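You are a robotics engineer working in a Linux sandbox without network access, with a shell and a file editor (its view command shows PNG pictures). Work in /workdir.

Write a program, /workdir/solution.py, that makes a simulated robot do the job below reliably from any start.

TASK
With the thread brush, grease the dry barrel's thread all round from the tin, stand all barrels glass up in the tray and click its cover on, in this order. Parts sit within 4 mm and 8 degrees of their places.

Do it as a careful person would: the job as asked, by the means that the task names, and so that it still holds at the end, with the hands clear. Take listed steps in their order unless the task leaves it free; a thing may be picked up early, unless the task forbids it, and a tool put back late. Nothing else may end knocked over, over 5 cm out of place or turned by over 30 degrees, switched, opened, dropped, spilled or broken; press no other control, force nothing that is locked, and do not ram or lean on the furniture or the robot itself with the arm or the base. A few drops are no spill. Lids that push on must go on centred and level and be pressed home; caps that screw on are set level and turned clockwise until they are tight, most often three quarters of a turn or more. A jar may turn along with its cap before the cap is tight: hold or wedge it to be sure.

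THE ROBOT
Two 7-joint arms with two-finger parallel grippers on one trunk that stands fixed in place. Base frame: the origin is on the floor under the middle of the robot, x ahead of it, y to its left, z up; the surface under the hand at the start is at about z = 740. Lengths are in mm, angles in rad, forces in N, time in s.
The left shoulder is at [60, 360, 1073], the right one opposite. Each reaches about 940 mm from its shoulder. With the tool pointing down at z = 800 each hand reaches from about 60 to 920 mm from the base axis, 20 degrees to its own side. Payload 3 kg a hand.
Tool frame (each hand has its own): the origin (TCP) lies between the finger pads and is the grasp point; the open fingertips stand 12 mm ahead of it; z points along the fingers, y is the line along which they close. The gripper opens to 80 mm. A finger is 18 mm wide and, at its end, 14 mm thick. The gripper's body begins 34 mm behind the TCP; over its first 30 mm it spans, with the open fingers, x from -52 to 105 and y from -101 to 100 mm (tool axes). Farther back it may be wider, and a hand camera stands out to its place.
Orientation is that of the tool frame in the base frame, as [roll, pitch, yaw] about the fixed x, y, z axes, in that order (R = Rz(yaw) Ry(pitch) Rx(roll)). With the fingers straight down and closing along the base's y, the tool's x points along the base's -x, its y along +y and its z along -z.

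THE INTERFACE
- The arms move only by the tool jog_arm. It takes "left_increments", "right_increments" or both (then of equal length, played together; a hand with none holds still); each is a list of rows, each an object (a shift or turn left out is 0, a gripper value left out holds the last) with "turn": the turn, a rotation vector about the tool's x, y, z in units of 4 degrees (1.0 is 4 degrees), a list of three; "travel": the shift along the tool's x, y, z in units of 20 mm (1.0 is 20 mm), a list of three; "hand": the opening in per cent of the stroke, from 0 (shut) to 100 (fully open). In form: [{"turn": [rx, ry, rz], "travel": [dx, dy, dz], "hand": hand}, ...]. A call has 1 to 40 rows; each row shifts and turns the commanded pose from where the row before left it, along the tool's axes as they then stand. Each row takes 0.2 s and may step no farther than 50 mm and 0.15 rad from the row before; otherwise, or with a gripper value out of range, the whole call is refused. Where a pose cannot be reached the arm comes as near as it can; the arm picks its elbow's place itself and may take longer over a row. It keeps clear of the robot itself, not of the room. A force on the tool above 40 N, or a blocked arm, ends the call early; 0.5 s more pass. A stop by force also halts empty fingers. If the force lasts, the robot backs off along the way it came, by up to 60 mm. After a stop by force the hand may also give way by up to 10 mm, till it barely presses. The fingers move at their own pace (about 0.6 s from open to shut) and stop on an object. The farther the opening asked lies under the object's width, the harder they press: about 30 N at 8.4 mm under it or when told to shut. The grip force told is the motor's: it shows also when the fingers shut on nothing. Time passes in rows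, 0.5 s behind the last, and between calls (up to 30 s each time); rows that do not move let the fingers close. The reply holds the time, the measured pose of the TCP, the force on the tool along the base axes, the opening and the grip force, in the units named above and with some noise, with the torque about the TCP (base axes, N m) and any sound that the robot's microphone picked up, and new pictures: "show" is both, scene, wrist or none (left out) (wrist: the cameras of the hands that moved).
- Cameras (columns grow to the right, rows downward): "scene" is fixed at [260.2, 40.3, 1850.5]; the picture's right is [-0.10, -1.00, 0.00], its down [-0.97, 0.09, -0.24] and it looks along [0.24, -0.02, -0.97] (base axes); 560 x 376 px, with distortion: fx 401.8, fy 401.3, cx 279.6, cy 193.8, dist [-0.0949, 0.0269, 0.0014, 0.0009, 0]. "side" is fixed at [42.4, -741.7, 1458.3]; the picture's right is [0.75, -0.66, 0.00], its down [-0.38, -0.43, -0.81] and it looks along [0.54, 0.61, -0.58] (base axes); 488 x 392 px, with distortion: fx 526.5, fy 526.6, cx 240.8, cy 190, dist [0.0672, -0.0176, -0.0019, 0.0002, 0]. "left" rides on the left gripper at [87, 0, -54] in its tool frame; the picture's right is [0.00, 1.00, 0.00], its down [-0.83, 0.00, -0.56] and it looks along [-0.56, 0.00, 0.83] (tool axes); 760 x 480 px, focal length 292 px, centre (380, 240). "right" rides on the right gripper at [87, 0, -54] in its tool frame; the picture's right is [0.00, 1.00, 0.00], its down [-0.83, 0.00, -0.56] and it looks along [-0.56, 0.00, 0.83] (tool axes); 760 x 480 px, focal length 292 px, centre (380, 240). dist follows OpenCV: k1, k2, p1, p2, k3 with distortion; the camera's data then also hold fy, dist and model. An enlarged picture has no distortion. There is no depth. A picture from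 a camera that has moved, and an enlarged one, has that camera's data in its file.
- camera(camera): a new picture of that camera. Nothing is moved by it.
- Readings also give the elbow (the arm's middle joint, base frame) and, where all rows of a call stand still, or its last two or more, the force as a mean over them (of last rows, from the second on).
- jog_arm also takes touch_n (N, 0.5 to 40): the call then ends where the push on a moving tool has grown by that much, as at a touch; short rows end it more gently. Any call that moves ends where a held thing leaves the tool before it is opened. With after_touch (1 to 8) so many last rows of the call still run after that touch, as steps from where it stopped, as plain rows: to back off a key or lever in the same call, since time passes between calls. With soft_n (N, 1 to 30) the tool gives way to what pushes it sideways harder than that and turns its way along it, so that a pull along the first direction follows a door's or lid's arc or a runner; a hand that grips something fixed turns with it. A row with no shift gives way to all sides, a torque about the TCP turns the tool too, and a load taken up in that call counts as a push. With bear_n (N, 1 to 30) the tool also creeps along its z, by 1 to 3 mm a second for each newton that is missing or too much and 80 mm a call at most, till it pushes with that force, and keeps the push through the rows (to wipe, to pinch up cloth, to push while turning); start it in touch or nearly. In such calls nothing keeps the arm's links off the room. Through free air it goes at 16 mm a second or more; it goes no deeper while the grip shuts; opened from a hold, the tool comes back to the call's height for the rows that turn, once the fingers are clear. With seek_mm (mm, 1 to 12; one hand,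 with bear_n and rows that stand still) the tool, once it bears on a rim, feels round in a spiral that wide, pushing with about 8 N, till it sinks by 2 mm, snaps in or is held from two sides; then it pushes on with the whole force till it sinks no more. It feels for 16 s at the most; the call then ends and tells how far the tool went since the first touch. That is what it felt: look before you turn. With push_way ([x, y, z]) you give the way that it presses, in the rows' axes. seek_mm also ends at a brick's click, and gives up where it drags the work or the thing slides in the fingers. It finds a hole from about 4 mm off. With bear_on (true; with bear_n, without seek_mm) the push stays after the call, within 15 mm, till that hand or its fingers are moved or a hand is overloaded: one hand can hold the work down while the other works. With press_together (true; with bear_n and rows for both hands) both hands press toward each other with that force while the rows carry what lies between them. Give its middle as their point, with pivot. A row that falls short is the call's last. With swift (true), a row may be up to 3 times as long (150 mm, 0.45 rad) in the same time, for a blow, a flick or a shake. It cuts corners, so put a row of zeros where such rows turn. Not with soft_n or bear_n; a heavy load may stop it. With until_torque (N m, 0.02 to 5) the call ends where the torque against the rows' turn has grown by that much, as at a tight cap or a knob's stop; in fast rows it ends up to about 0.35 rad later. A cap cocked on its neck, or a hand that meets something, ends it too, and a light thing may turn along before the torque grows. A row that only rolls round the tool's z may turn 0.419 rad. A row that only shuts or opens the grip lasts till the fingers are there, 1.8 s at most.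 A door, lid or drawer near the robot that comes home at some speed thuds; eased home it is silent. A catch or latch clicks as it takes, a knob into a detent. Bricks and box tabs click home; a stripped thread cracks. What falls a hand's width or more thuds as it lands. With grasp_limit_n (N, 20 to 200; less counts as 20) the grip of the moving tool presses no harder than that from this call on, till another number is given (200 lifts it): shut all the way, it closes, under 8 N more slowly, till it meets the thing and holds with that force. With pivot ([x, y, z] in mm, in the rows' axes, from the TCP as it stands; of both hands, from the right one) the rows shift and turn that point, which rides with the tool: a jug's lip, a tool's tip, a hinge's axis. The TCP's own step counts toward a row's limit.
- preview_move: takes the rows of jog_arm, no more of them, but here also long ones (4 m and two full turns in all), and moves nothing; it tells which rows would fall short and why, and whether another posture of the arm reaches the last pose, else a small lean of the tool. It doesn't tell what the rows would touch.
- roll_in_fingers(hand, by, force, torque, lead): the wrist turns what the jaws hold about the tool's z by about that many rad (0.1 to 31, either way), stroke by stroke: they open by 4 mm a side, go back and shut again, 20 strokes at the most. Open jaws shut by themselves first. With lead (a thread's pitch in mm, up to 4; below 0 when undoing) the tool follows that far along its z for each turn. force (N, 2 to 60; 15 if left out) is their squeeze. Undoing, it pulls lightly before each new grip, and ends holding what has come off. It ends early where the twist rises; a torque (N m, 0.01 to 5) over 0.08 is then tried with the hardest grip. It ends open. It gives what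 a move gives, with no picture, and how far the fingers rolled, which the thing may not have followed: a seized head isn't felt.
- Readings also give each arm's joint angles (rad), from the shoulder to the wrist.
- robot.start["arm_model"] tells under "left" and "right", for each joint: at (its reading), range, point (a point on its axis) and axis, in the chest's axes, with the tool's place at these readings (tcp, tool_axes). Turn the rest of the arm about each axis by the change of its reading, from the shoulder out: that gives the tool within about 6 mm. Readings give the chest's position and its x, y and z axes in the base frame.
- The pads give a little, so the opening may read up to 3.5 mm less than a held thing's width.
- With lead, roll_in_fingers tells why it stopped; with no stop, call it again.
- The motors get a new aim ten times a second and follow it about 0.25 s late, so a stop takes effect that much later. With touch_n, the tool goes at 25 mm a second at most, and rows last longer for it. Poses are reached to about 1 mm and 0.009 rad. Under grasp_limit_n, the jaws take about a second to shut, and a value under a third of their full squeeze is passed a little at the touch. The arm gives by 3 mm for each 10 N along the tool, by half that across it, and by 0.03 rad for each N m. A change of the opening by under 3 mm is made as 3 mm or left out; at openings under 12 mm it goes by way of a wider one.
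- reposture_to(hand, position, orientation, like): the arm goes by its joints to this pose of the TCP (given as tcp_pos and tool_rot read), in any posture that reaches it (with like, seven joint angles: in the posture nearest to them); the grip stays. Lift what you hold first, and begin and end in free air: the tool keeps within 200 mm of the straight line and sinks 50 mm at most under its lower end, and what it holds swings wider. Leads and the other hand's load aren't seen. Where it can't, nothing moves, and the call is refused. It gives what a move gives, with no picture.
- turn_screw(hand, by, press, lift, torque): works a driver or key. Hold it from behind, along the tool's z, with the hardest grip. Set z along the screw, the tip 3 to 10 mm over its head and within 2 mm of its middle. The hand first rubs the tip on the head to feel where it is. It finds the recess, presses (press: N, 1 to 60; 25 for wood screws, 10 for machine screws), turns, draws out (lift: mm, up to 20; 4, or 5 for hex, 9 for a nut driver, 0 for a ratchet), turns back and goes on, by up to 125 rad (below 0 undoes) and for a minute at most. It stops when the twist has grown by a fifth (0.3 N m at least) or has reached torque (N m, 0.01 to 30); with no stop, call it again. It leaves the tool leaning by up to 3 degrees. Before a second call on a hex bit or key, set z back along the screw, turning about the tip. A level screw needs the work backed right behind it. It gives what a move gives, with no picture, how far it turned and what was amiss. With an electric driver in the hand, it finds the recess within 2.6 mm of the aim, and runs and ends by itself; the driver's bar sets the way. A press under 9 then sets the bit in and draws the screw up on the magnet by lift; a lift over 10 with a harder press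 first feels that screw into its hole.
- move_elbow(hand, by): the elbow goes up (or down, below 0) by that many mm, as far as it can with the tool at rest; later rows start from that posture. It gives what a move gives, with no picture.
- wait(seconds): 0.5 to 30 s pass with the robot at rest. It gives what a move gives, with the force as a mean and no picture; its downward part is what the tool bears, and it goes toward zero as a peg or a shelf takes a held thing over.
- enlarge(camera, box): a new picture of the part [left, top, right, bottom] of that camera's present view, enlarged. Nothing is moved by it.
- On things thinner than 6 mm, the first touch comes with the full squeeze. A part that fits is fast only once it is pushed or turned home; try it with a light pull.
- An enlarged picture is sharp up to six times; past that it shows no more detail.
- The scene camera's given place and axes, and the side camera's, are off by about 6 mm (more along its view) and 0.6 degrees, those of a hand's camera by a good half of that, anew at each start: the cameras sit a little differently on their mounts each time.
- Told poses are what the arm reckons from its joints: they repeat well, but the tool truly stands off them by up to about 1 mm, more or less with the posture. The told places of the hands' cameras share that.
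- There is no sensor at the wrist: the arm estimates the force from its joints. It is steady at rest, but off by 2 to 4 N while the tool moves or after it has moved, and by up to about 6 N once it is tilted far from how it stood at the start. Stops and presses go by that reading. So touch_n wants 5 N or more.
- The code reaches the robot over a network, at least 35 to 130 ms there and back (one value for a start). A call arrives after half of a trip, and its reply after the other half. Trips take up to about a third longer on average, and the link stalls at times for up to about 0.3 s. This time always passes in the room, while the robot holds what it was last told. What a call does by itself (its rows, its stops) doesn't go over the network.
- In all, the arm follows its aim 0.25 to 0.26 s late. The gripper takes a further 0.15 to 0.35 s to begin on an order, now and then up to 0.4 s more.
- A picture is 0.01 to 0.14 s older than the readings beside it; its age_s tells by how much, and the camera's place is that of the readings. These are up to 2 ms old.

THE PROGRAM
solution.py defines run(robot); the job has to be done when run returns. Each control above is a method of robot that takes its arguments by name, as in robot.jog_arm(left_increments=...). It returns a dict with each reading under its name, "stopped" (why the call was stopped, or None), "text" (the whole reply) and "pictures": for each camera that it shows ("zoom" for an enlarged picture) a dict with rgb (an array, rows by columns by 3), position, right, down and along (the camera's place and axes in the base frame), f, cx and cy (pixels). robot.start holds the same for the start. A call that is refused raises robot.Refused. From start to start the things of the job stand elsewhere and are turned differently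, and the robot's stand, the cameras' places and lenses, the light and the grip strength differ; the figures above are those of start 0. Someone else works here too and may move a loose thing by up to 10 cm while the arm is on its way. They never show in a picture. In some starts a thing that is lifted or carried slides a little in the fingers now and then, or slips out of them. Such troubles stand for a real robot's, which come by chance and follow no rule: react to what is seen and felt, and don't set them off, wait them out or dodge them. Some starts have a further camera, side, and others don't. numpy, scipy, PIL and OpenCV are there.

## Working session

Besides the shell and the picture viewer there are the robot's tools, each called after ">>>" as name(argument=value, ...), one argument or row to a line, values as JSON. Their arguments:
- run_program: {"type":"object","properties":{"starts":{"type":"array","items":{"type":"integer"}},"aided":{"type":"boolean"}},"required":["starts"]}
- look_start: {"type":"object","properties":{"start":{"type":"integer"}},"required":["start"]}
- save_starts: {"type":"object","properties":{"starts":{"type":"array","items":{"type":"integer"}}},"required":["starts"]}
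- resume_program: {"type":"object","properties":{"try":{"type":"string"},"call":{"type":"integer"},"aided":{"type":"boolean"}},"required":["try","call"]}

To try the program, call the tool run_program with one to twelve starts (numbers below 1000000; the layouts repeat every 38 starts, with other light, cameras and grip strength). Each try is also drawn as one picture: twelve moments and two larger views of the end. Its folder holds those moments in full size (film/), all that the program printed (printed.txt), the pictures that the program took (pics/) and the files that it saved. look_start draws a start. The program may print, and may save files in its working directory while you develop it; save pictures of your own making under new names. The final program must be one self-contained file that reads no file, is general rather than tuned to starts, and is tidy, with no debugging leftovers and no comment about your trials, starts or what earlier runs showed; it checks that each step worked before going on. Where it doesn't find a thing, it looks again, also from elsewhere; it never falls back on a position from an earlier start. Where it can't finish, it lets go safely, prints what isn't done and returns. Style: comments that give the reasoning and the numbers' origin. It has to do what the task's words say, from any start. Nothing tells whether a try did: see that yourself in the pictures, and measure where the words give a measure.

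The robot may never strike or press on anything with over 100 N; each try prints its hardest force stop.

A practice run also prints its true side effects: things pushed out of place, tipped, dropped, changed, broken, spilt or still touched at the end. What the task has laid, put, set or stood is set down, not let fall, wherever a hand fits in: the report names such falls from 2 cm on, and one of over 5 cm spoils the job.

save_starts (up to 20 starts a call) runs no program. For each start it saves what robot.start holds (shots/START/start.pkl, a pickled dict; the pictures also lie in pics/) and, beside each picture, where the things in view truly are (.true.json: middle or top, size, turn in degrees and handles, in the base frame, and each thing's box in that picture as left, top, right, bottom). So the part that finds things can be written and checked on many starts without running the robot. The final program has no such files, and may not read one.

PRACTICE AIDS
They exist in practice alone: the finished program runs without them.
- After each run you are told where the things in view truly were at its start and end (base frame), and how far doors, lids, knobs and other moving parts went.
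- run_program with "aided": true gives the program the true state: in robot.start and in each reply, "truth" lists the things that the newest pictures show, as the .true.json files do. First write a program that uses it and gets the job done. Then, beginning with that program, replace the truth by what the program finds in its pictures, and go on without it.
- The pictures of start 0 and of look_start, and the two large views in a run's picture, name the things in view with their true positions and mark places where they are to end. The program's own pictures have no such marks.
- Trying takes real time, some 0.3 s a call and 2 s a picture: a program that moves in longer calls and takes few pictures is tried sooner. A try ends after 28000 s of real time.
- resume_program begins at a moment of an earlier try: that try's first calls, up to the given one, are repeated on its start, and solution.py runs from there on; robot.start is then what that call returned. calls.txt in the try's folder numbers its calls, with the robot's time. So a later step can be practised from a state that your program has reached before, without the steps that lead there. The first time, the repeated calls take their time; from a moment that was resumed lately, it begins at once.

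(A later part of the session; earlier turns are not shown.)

```bash
cd /workdir && sed -n 420,520p src/70_job.py; cat src/60_scene.py
```

```text
            self.travel(arm, at_height(put, COVER_HOVER))
            self.check_hold(arm)
            self.check_tray(arm, 0)
            arm.move(moved(put, 16 * UP), step=5, touch_n=9, rest=0)
            arm.go(moved(put, -2 * UP), step=2, touch_n=8)
            print('   touch', (arm.q - put)[2].round(1), (arm.measured() - put)[:3].round(1))
        except Trouble:
            if self.holds(arm) or apart(arm.q, put) > 15:
                raise

    def regrip_cover(self, arm, put):
        """Feel for its top with open fingers and take its ridge anew; the hand's height then tells the cover's."""
        arm.move(opening=60, rest=4)
        arm.go(at_height(arm.q, put[2] - 5), step=2, touch_n=8)
        arm.move(moved(arm.measured(), 2 * UP))
        arm.move(opening=0, rest=6)
        print('   regrip', (arm.measured() - put)[:3].round(1))
        self.check_hold(arm)

    def close_tray(self):
        _, arm, _, put, _ = self.take_cover()

        def rides_high(by):
            return not self.closed and arm.measured()[2] > put[2] + by
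        self.lay_cover_on(arm, put)
        # Within 2.5 mm of its place the cover drops over the tray and rests about 1 mm short of home.
        # If it seems higher it has either slid in the fingers or landed on the tray's top, where
        # pressing would wedge it: then feel for the place first.
        if rides_high(1.8) or not self.holds(arm):
            self.regrip_cover(arm, put)
        if rides_high(2.1):
            arm.seek(25, 6)
            print('   seek', arm.clicked(), (arm.measured() - put)[:3].round(1))
            self.closed = arm.clicked()
        if rides_high(2.8):
            arm.move(at_height(arm.q, COVER_HOVER + 10), step=10)
            raise Trouble('the cover does not go over the tray')
        # It clicks at 10 to 20 N; the second push stays under the arm's limit of 40.
        for force in (24, 37):
            if not self.closed:
                arm.go(at_height(arm.q, put[2] - 22), step=1.5, touch_n=force)
                self.closed = arm.clicked()
                print('   pressed', self.closed, (arm.measured() - put)[:3].round(1), arm.reading('wrist_force'))
        # Clicked or not, it is not lifted again now, for the tray could come with it.
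        self.cover_is_on = True
        arm.go(at_height(arm.q, put[2]), step=3)
        self.release(arm)

    # ---- the whole -------------------------------------------------------
    def work(self):
        if not self.greased:
            self.grease()
        self.tidy_brush()
        for _ in range(3 * len(POCKETS)):
            if self.scene.barrels:
                self.seat_next()
        self.close_tray()

    def seated_count(self):
        return self.scene.filled.sum() if self.scene else 0

    def progress(self):
        return self.greased + self.seated_count() - len(self.rows_to_brush)

    def undone(self):
        steps = [(self.greased, 'greasing the dry barrel'),
                 (self.seated_count() == len(POCKETS), 'standing all barrels in the tray'),
                 (self.closed, 'clicking the cover on')]
        return [step for done, step in steps if not done]


def run(robot):
    job = Job(robot)
    # Whatever goes wrong, the answer is the same: empty the hands, look at everything anew, go on.
    stuck, best = 0, job.progress()
    while stuck < PATIENCE and not job.cover_is_on:
        try:
            job.clear_hands()
            job.survey((0, 20, -20)[stuck % 3])
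            job.work()
        except (Trouble, robot.Refused) as trouble:
            print('Starting over from a fresh look:', trouble)
        stuck, best = (0, job.progress()) if job.progress() > best else (stuck + 1, best)
    try:
        job.clear_hands()
    except (Trouble, robot.Refused) as trouble:
        print('The arms could not be drawn aside:', trouble)
        for arm in job.arms:
            with suppress(Trouble, robot.Refused):
                job.let_go(arm)
    print('Not done: ' + ', '.join(job.undone()) if job.undone() else 'The job is done.')


# --------------------------------------------------------------------------
# What is where, and which hand takes it how
# --------------------------------------------------------------------------
# Things are carried low: at HOVER a held barrel's foot is 15 mm over the tallest thing, a seated barrel.
HOVER = MAT + 90
TIPS_OVER_FOOT = 23.0  # keeps the fingers 3 mm above the thread and 5 mm above the tray
WIDE, NARROW = 37, 32  # openings round a barrel; the narrow one fits between pockets 45 mm apart
PAD = np.array([0.0, 0.0, 4.0])  # the middle of the finger pads
NO_WAY = 100.0

Load = namedtuple('Load', 'thing points back_to width')
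Plan = namedtuple('Plan', 'cost arm take put result')


def yaws_along(axis, half_turns):
    """The yaws that head along the axis, or with one half turn against it."""
    return np.arctan2(axis[1], axis[0]) + np.pi * np.arange(half_turns - 2, 3, 2)


class Scene:
    def __init__(self, views, arms, brush_home, earlier):
        self.mat = find_mat(views)
        self.tray = self.mat and next(tray_places(views, self.mat), None)
        if self.tray is None:
            raise Trouble('the tray is not to be seen')
        for arm in arms:
            calibrate(arm, views, [self.tray])
        self.tray.refine(views)
        self.mat = find_mat(views)
        self.filled = glass_in_pockets(views, self.tray) > 0.4
        self.hide_seated(views)
        taken = (self.tray.distance(GRID) < 8) | (self.mat.distance(GRID) > 150)
        taken |= Backdrop(views, self.mat, [self.tray]).distance(GRID) < 4
        taken |= GRID[..., 0] < self.mat.points()[:, 0].min() - 35  # the bench's front edge
        self.barrels = find_barrels(views, self.mat, taken, np.sum(~self.filled))
        for arm in arms:
            calibrate(arm, views, [self.tray] + [barrel for barrel in self.barrels if barrel.upright])
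        if not self.tray.refine(views):
            raise Trouble('the tray is not to be seen')
        for barrel in self.barrels:
            barrel.refine(views)
        self.missing = np.sum(~self.filled) - len(self.barrels)
        self.stray = find_stray(views, self.tray, self.filled) if self.missing else None
        self.tin = first_confirmed(tin_places(views, self.mat), views)
        covers = list(cover_places(views, self.mat))
        self.cover = first_confirmed(covers, views) or next(iter(covers), None)
        self.brush = find_brush(views)
        # What is hidden just now stays an obstacle where it was last seen; it is looked at again before use.
        for name in ('tin', 'cover', 'brush'):
            setattr(self, name, getattr(self, name) or earlier and getattr(earlier, name))
            if getattr(self, name) is None:
                raise Trouble(f'the {name} is not to be seen')
        self.brush_home = brush_home or self.brush
        self.rest = Thing(lattice([-75, 65], [-16, 16], [8]), self.brush_home.place, self.brush_home.yaw)
        self.backdrop = Backdrop(views, self.mat, [self.tray, self.cover])
        bare = np.nan_to_num(np.fmax.reduce(from_above(views, 'mat', MAT))) > 0.7
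        self.bare = cv2.distanceTransform(bare.astype(np.uint8), cv2.DIST_L2, 5) * CELL

    def seated(self, pocket):
        return Barrel(self.tray.at(POCKETS[pocket])[0] + UP * BARREL_HEIGHT / 2, UP)

    def hide_seated(self, views):
        """Seated barrels stick out over the tray's outline and would draw its fit after them."""
        for view in views:
            for pocket in np.flatnonzero(self.filled):
                view.paint(view.hidden, self.seated(pocket).points(), 2.5)
        return views

    def things(self):
        seated = [self.seated(pocket) for pocket in np.flatnonzero(self.filled)]
        return [self.tray, self.tin, self.cover, self.brush, self.rest, *self.barrels, *seated]

    def gaps(self, points, leave_out=()):
        """For each obstacle, its distance from each set of points. Heights are known best, so count double."""
        gaps = [self.backdrop.distance(points).min(-1)]
        heights = points[..., 2].min(0)
        low = points[:, heights < max(HOVER - 25, heights.min() + 1)]
        gaps.append(2 * np.minimum(self.mat.distance(low), low[..., 2] - BENCH).min(-1))
        return np.array(gaps + [thing.distance(low).min(-1) for thing in self.things()
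                                if thing not in leave_out and apart(points[:, 0], thing.place).min() < 260])

    def cost(self, arm, qs, opening, leave_out=()):
        """Near 0 for poses with room all round and well within reach; about 1 for 3 mm of room."""
        ease = np.minimum(arm.ease(qs), arm.ease(at_height(qs, HOVER)))
        cost = np.full(len(qs), NO_WAY)
        fair = ease > -0.6
        if fair.any():
            gaps = self.gaps(to_room(qs[fair], hand_points(opening)), leave_out)
            cost[fair] = np.exp(-3 * ease[fair]) + 4 * np.exp(-gaps.clip(0) / 2.5).sum(0) + NO_WAY * (gaps.min(0) < 1.5)
        for missed in arm.missed:
            cost += 3 * (apart(qs, missed) < 15) * (np.abs(qs[:, 3] - missed[3]) < 0.4)
        return cost + 0.5 * np.abs(qs[:, 4]) + 0.04 * np.abs(qs[:, 3] - arm.bearing(qs) + 0.5 * arm.sign)

    def route(self, arm, start, goal, load=None):
        """The way between two raised poses: straight if that is easy, else drawn in to turn."""
        def drawn_in(q, radius):
            out = q[:2] - arm.shoulder[:2]
            return pose((*(arm.shoulder[:2] + out * min(1, radius / np.linalg.norm(out))), q[2]), q[3])

        def merit(way):
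            qs = np.array(path_through([start, *way], 40, 0.2))
            points = hand_points(WIDE) if load is None else np.vstack([hand_points(WIDE), load.points])
            return min(arm.ease(qs).min(), self.backdrop.distance(to_room(qs, points)).min() / 25, 0.5)
        ways = [[goal]] + [[drawn_in(start, r), drawn_in(goal, r), goal] for r in (740, 660, 580, 500)]
        merits = [merit(way) - 0.02 * i for i, way in enumerate(ways)]
        return ways[int(np.argmax(merits))]

    def viewpoints(self, arm, thing):
        """Three poses that show all of a tray-sized thing, from sides as different as reach allows."""
        qs = np.vstack([pose_for(thing.place, [-back, 0, 190], arm.yaws(thing.place), 0) for back in (50, 100, 150)])
        cost = self.cost(arm, qs, 80) + apart(qs, thing.place) / 100
        off = qs[:, 3] - arm.bearing(thing.place)
        return [qs[np.argmin(cost + 3 * np.abs(off - side))] for side in (-1.5, 0, 1.5)]

    def spots(self, leave_out, count=8):
        """Bare places on the mat to set a barrel down, roomy ones that both hands reach first."""
        places = GRID[::5, ::5][self.bare[::5, ::5] > 24] + MAT * UP
        room = np.min([thing.distance(places) for thing in self.things() if thing is not leave_out], 0)
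        merit = np.minimum(room, 70) - apart(places, (580, 0)) / 6 - 1000 * (room < 30)
        spots = []
        while len(spots) < count and len(merit) and merit.max() > -500:
            spots.append(places[merit.argmax()])
            merit[apart(places, spots[-1]) < 45] = -1000
        return spots

    def work_place(self):
        """Where the left hand holds the barrel for brushing: out of the right hand's way to brush and tin,
        and over bare mat, where a barrel that slips does no harm."""
        nearest = np.array([540, max(60, self.brush_home.place[1] + 230, self.tin.place[1] + 250), MAT + 108])
        off = GRID - nearest
        merit = np.minimum(self.bare, 40) - apart(GRID, nearest) / 10
        merit[(np.abs(off[..., 0]) > 100) | (off[..., 1] < 0) | (off[..., 1] > 150)] = -NO_WAY
        return GRID.reshape(-1, 3)[merit.argmax()] + nearest[2] * UP

    def grips(self, arm, barrel, leans):
        """For each lean, the best poses to take the barrel, by its collar if there is room, as (cost, pose)."""
        if abs(barrel.axis[2]) > 0.9:
            ways = [(arm.yaws(barrel.place), barrel.place, TIPS_OVER_FOOT - BARREL_HEIGHT / 2, 0)]
        else:
            ways = [(yaws_along(barrel.axis, k), barrel.place + off * barrel.axis, 2.5 - BARREL_RADIUS, 0.6 * rank)
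                    for k in (0, 1) for rank, off in enumerate(barrel.grips)]
        for lean in leans:
            for yaws, place, tips, extra in ways:
                qs = at_height(pose_for(place, PAD, yaws, lean), place[2] + tips + tip_depth(lean))
                cost = self.cost(arm, qs, NARROW if barrel is self.stray else WIDE, [barrel])
                if cost.min() < NO_WAY:
                    yield cost.min() + extra, qs[cost.argmin()]

    def deliveries(self, arm, barrel, take, results, cost=0.0):
        """Plans to leave a barrel, so taken, as one of the results, given as (barrel, extra cost)."""
        middle, axis = to_tool(take, barrel.place), barrel.axis @ axes(take)
        standing = np.arctan2(-axis[0], -axis[2])
        for result, extra in results:
            if result.upright:
                yaws, lean = arm.yaws(result.place), standing
            else:
                yaws, lean = yaws_along(result.axis, int(standing < 0)), standing - np.copysign(np.pi / 2, standing)
            if abs(lean) < 1.15:
                qs = pose_for(result.place, middle, yaws, lean)
                there = self.cost(arm, qs, NARROW, [barrel])
                if there.min() < NO_WAY:
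                    yield Plan(cost + there.min() + extra, arm, take, qs[there.argmin()], result)

    def carries(self, arms, barrel, results, step):
        """Such plans for both hands, leaning in steps of so many degrees."""
        return [plan for arm in arms for cost, take in self.grips(arm, barrel, np.radians(np.arange(-50, 50, step)))
                for plan in self.deliveries(arm, barrel, take, results, cost)]

    def stands(self, barrel):
        return [(Barrel(spot + UP * BARREL_HEIGHT / 2, UP), 3 + 0.1 * i) for i, spot in enumerate(self.spots(barrel))]

    def pockets(self, arms):
        """The empty pockets as results: far ones first, and last those that overhang the mat."""
        empty = [self.seated(pocket) for pocket in np.flatnonzero(~self.filled)]
        if self.tray.place[2] == MAT:
            empty = [b for b in empty if self.mat.distance(b.place * [1, 1, 0]) < 0] or empty
        far = np.array([min(apart(b.place, arm.shoulder) for arm in arms) for b in empty])
        return list(zip(empty, (far.max() - far) / 100))

    def layings(self, arms, barrel):
        """Lying results from which it is easy to stand the barrel up; 1.5 mm high, for the fingertips' sake."""
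        lying = [Barrel(spot + UP * (BARREL_RADIUS + 1.5), heading(angle))
                 for spot in self.spots(barrel) for angle in np.arange(8) * np.pi / 4]
        return sorted([(laid, 5 + self.standing_cost(arms, laid)) for laid in lying], key=lambda entry: entry[1])[:6]

    def stagings(self, arms, barrel):
        """Plans that make the barrel handier: stand it near the middle, or else lay it so that this can be done."""
        plans = self.carries(arms, barrel, self.stands(barrel), 5)
        if not barrel.upright and min([NO_WAY] + [plan.cost for plan in plans]) > 9:
            plans += self.carries(arms, barrel, self.layings(arms, barrel), 5)
        return plans

    def standing_cost(self, arms, barrel):
        """To stand a barrel up the hand turns by 90 degrees, so it must take it leaning toward the foot."""
        return min([NO_WAY] + [cost for arm in arms for cost, take in self.grips(arm, barrel, (0.52, -0.87))
                               if axes(take)[:, 2] @ barrel.axis < 0])

    def seatings(self, arms, barrel):
        return self.carries(arms, barrel, self.pockets(arms), 10) if barrel.upright else []

    def cover_plans(self, arm):
        """Plans to take the cover across its ridge, as near the middle as reach allows, and set it on the tray."""
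        for lean in np.radians(np.arange(-40, 40, 5)):
            for off in (0, -10, 10, -20, 20):
                yaws = self.cover.yaw + np.pi * np.arange(-2, 3)
                takes = pose_for(self.cover.at([off, 0, 0])[0], PAD, yaws, lean)
                takes = at_height(takes, self.cover.place[2] + COVER[:, 2].max() + 2 + tip_depth(lean))
                for cost, take in zip(self.cost(arm, takes, WIDE, [self.cover]), takes):
                    if cost < NO_WAY:
                        yaws = self.tray.yaw + np.pi * np.arange(-2, 3)
                        puts = pose_for(self.tray.place + COVER_HOME * UP, to_tool(take, self.cover.place), yaws, lean)
                        there = self.cost(arm, puts, WIDE, self.things())
                        if there.min() < NO_WAY:
                            yield Plan(cost + there.min() + abs(off) / 10 + abs(lean), arm, take, puts[there.argmin()], None)
```

```bash
cd /workdir && cat src/30_shapes.py src/40_view.py
```

```text
# --------------------------------------------------------------------------
# Shapes (mm), as measured in close pictures of the parts and of the hand
# --------------------------------------------------------------------------
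BENCH = 740.0
MAT = BENCH + 12


def ring(radius, z, n=24):
    a = np.arange(n) * 2 * np.pi / n
    return np.stack([radius * np.cos(a), radius * np.sin(a), np.full(n, float(z))], 1)


def rounded(length, width, radius, z):
    """Outline of a rectangle with round corners."""
    a = (np.linspace(0, np.pi / 2, 5) + np.arange(4)[:, None] * np.pi / 2).ravel()
    x = np.repeat([1, -1, -1, 1], 5) * (length / 2 - radius) + radius * np.cos(a)
    y = np.repeat([1, 1, -1, -1], 5) * (width / 2 - radius) + radius * np.sin(a)
    return np.stack([x, y, np.full(20, float(z))], 1)


def lattice(xs, ys, zs):
    return np.stack(np.meshgrid(xs, ys, zs, indexing='ij'), -1).reshape(-1, 3).astype(float)


def placed(points, place, yaw=0.0):
    """Points given in a thing's own frame, for one place and yaw or for many."""
    c, s = np.cos(yaw)[..., None], np.sin(yaw)[..., None]
    x, y, z = points.T
    return np.stack([c * x - s * y, s * x + c * y, z + 0 * c], -1) + np.asarray(place)[..., None, :3]


# A barrel: foot 0-5, thread 5-20, plain collar 20-36, glass on top; given about its middle.
BARREL_RADIUS, BARREL_HEIGHT = 12.0, 36.0
BARREL = np.vstack([ring(10, -18), ring(12, -13), ring(12, 18)])
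TRAY = np.vstack([rounded(187.6, 98.4, 9.5, 0), rounded(187.6, 98.4, 9.5, 2), rounded(185.6, 95.7, 8.5, 21)])
TRAY_HEIGHT, POCKET_FLOOR = 22.0, 4.0
POCKETS = lattice([-67.5, -22.5, 22.5, 67.5], [-22.5, 22.5], [POCKET_FLOOR])
COVER = np.vstack([rounded(195.5, 105.2, 8.5, 0), rounded(191.3, 101.5, 8.5, 9.3), rounded(173.5, 83.3, 8, 29.4)])
COVER_HOME = 15.5  # of its rim over the tray's underside once it has clicked on
TIN = ring(30, 20, 32)
GREASE_LEVEL = 17.5
BRUSH = lattice([-105, 105], [-4.5, 4.5], [-4.5, 4.5])
BRUSH_HALF, RED_MIDDLE, REST_HEIGHT = 105.0, 15.5, 22.0


def hand_pieces(opening):
    """The hand as convex pieces in the tool frame; the fingers come first."""
    pieces = []
    for side in (-1, 1):
        inner = side * opening / 2
        pieces.append(lattice([-9, 9], [inner, inner + side * 14], [-6, 12]))
        pieces.append(np.vstack([lattice([-9, 9], [inner, inner + side * 15], [-6]),
                                 lattice([-11, 11], [inner, inner + side * 26], [-20, -36])]))
    return pieces + [lattice([-21, 21], [-101, 101], [-34, -100]), lattice([-52, -21], [-18, 18], [-46, -82]),
                     np.array([[x, y, z] for x, z in ((92, -49), (105, -68), (85, -83), (71, -63), (21, -70))
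                               for y in (-14.0, 14.0)]),
                     np.vstack([ring(46, -105, 8), ring(60, -260, 8)])]


@lru_cache(None)
def hand_points(opening):
    """Points all over the hand, closest together on its small pieces."""
    share = np.linspace(0, 1, 25)[:, None, None, None]
    points = []
    for piece in hand_pieces(opening):
        between = (piece * share + piece[:, None] * (1 - share)).reshape(-1, 3)
        spacing = np.ptp(piece, axis=0).min() / 2.5
        points += [piece, between[np.unique(np.round(between / spacing), axis=0, return_index=True)[1]]]
    return np.vstack(points)


def tip_depth(lean):
    """How far the lowest corner of the fingertips lies under the TCP."""
    return 12 * np.cos(lean) + 9 * abs(np.sin(lean))


# --------------------------------------------------------------------------
# Pictures
# --------------------------------------------------------------------------
def ramp(x, zero, one):
    return np.clip((x - zero) / (one - zero), 0, 1)


class View:
    """One picture of a hand camera, turned into maps of how much each pixel is of one kind."""

    def __init__(self, picture, arm):
        self.arm, self.f = arm, picture['f']
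        self.centre = np.array([picture['cx'], picture['cy']]) - 0.5
        self.told_place = np.array(picture['position'], float)
        self.told_axes = np.array([picture['right'], picture['down'], picture['along']], float).T
        self.shape = picture['rgb'].shape[:2]
        self.hidden = np.zeros(self.shape, np.uint8)
        self.q = arm.measured()
        for piece in hand_pieces(arm.width())[:4]:
            self.paint(self.hidden, to_room(self.q, piece), self.f / 30)
        if arm.load and arm.load.thing.kind != 'film':
            self.paint(self.hidden, to_room(self.q, arm.load.points), self.f / 30)

        # The mat is pink and the bench teal: both have red and green far apart and blue level with
        # green, while the parts are close to grey. They also give this picture's cast and exposure.
        r, g, b = cv2.GaussianBlur(picture['rgb'].astype(np.float32), (0, 0), 0.7).transpose(2, 0, 1) + 1
        level = (b > 0.85 * g) & (b < 1.2 * g)
        pink = level & (r > 1.35 * g) & (r < 2.3 * g) & (r > 110)
        teal = level & (g > 1.4 * r) & (g > 40)

        def usual(values, otherwise):
            return float(np.median(values)) if len(values) > 2000 else otherwise
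        gain = max(135 / usual(g[pink], 1.26 * usual(g[teal], 107)), 0.9)
        r, g, b = gain * r, gain * g, gain * b * 1.03 / usual((b / g)[pink | teal], 1.03)
        hue = r / g / usual((r / g)[teal], 0.56)
        top = np.maximum(r, np.maximum(g, b))
        mat = np.minimum(ramp((r - g) / usual((r - g)[pink], 105), 0.25, 0.8), ramp(r / usual(r[pink], 240), 0.35, 0.8))
        bench = ramp((g - r) / usual((g - r)[teal], 46), 0.2, 0.8)
        thing = 1 - np.maximum(mat, bench)
        self.maps = {
            'mat': mat * ramp(b / g, 0.75, 0.9),
            'thing': thing,
            'dim': thing * ramp(top, 185, 125),
            'dark': thing * ramp(top, 135, 75),
            'glass': thing * ramp(top, 45, 80) * np.maximum(ramp(b / g, 1.02, 1.13), ramp(b, 190, 240)),
            'yellow': ramp(b / g, 0.99, 0.86) * ramp(g, 30, 55),
            'cream': b / g,
            'pale': ramp(np.minimum(r, g), 140, 185) * ramp(r / g, 1.35, 1.15),
            'film': ramp(hue, 1.12, 1.43) * ramp(hue, 2.35, 2.05) * ramp(g, 65, 95),
            'red': ramp(r / g, 2.1, 2.8) * ramp(r, 110, 160) * ramp(b / g, 1.5, 1.25),
        }

    def pixels(self, points):
        error = self.arm.mount_error
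        d = ((points - self.told_place) @ self.told_axes - error[:3]) @ cv2.Rodrigues(np.radians(error[3:]))[0]
        return self.centre + self.f * d[..., :2] / np.maximum(d[..., 2:], 1.0)

    def paint(self, mask, points, grow=0.0):
        """Mark the outline of a convex thing, grown by so many pixels."""
        u = self.pixels(points)[:, None] + ring(grow, 0, 8)[:, :2]
        cv2.fillConvexPoly(mask, cv2.convexHull(np.round(u.reshape(-1, 2).clip(-9e3, 9e3)).astype(np.int32)), 1)

    def read(self, kind, u, ignore=None):
        """A map's values at pixels; NaN off the picture and behind the hand."""
        image = np.where(self.hidden if ignore is None else self.hidden | ignore, np.nan, self.maps[kind])
        return map_coordinates(image, [u[..., 1], u[..., 0]], order=1, cval=np.nan)

    def sample(self, kind, points, ignore=None):
        return self.read(kind, self.pixels(points), ignore)


def mean(values, axis=0, otherwise=np.nan):
    """Mean of what was seen."""
    values = np.asarray(values)
    seen = np.sum(~np.isnan(values), axis)
    return np.where(seen > 0, np.nansum(values, axis) / np.maximum(seen, 1), otherwise)


# The part of the bench that the hands can work on, in cells of 2 mm.
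CELL = 2.0
GRID = lattice(np.arange(280, 1060, CELL), np.arange(-760, 560, CELL), [0]).reshape(390, 660, 3)


def from_above(views, kind, z):
    """For each view, a map of the bench that is true for what lies at height z."""
    return np.array([view.sample(kind, GRID + z * UP) for view in views])
```

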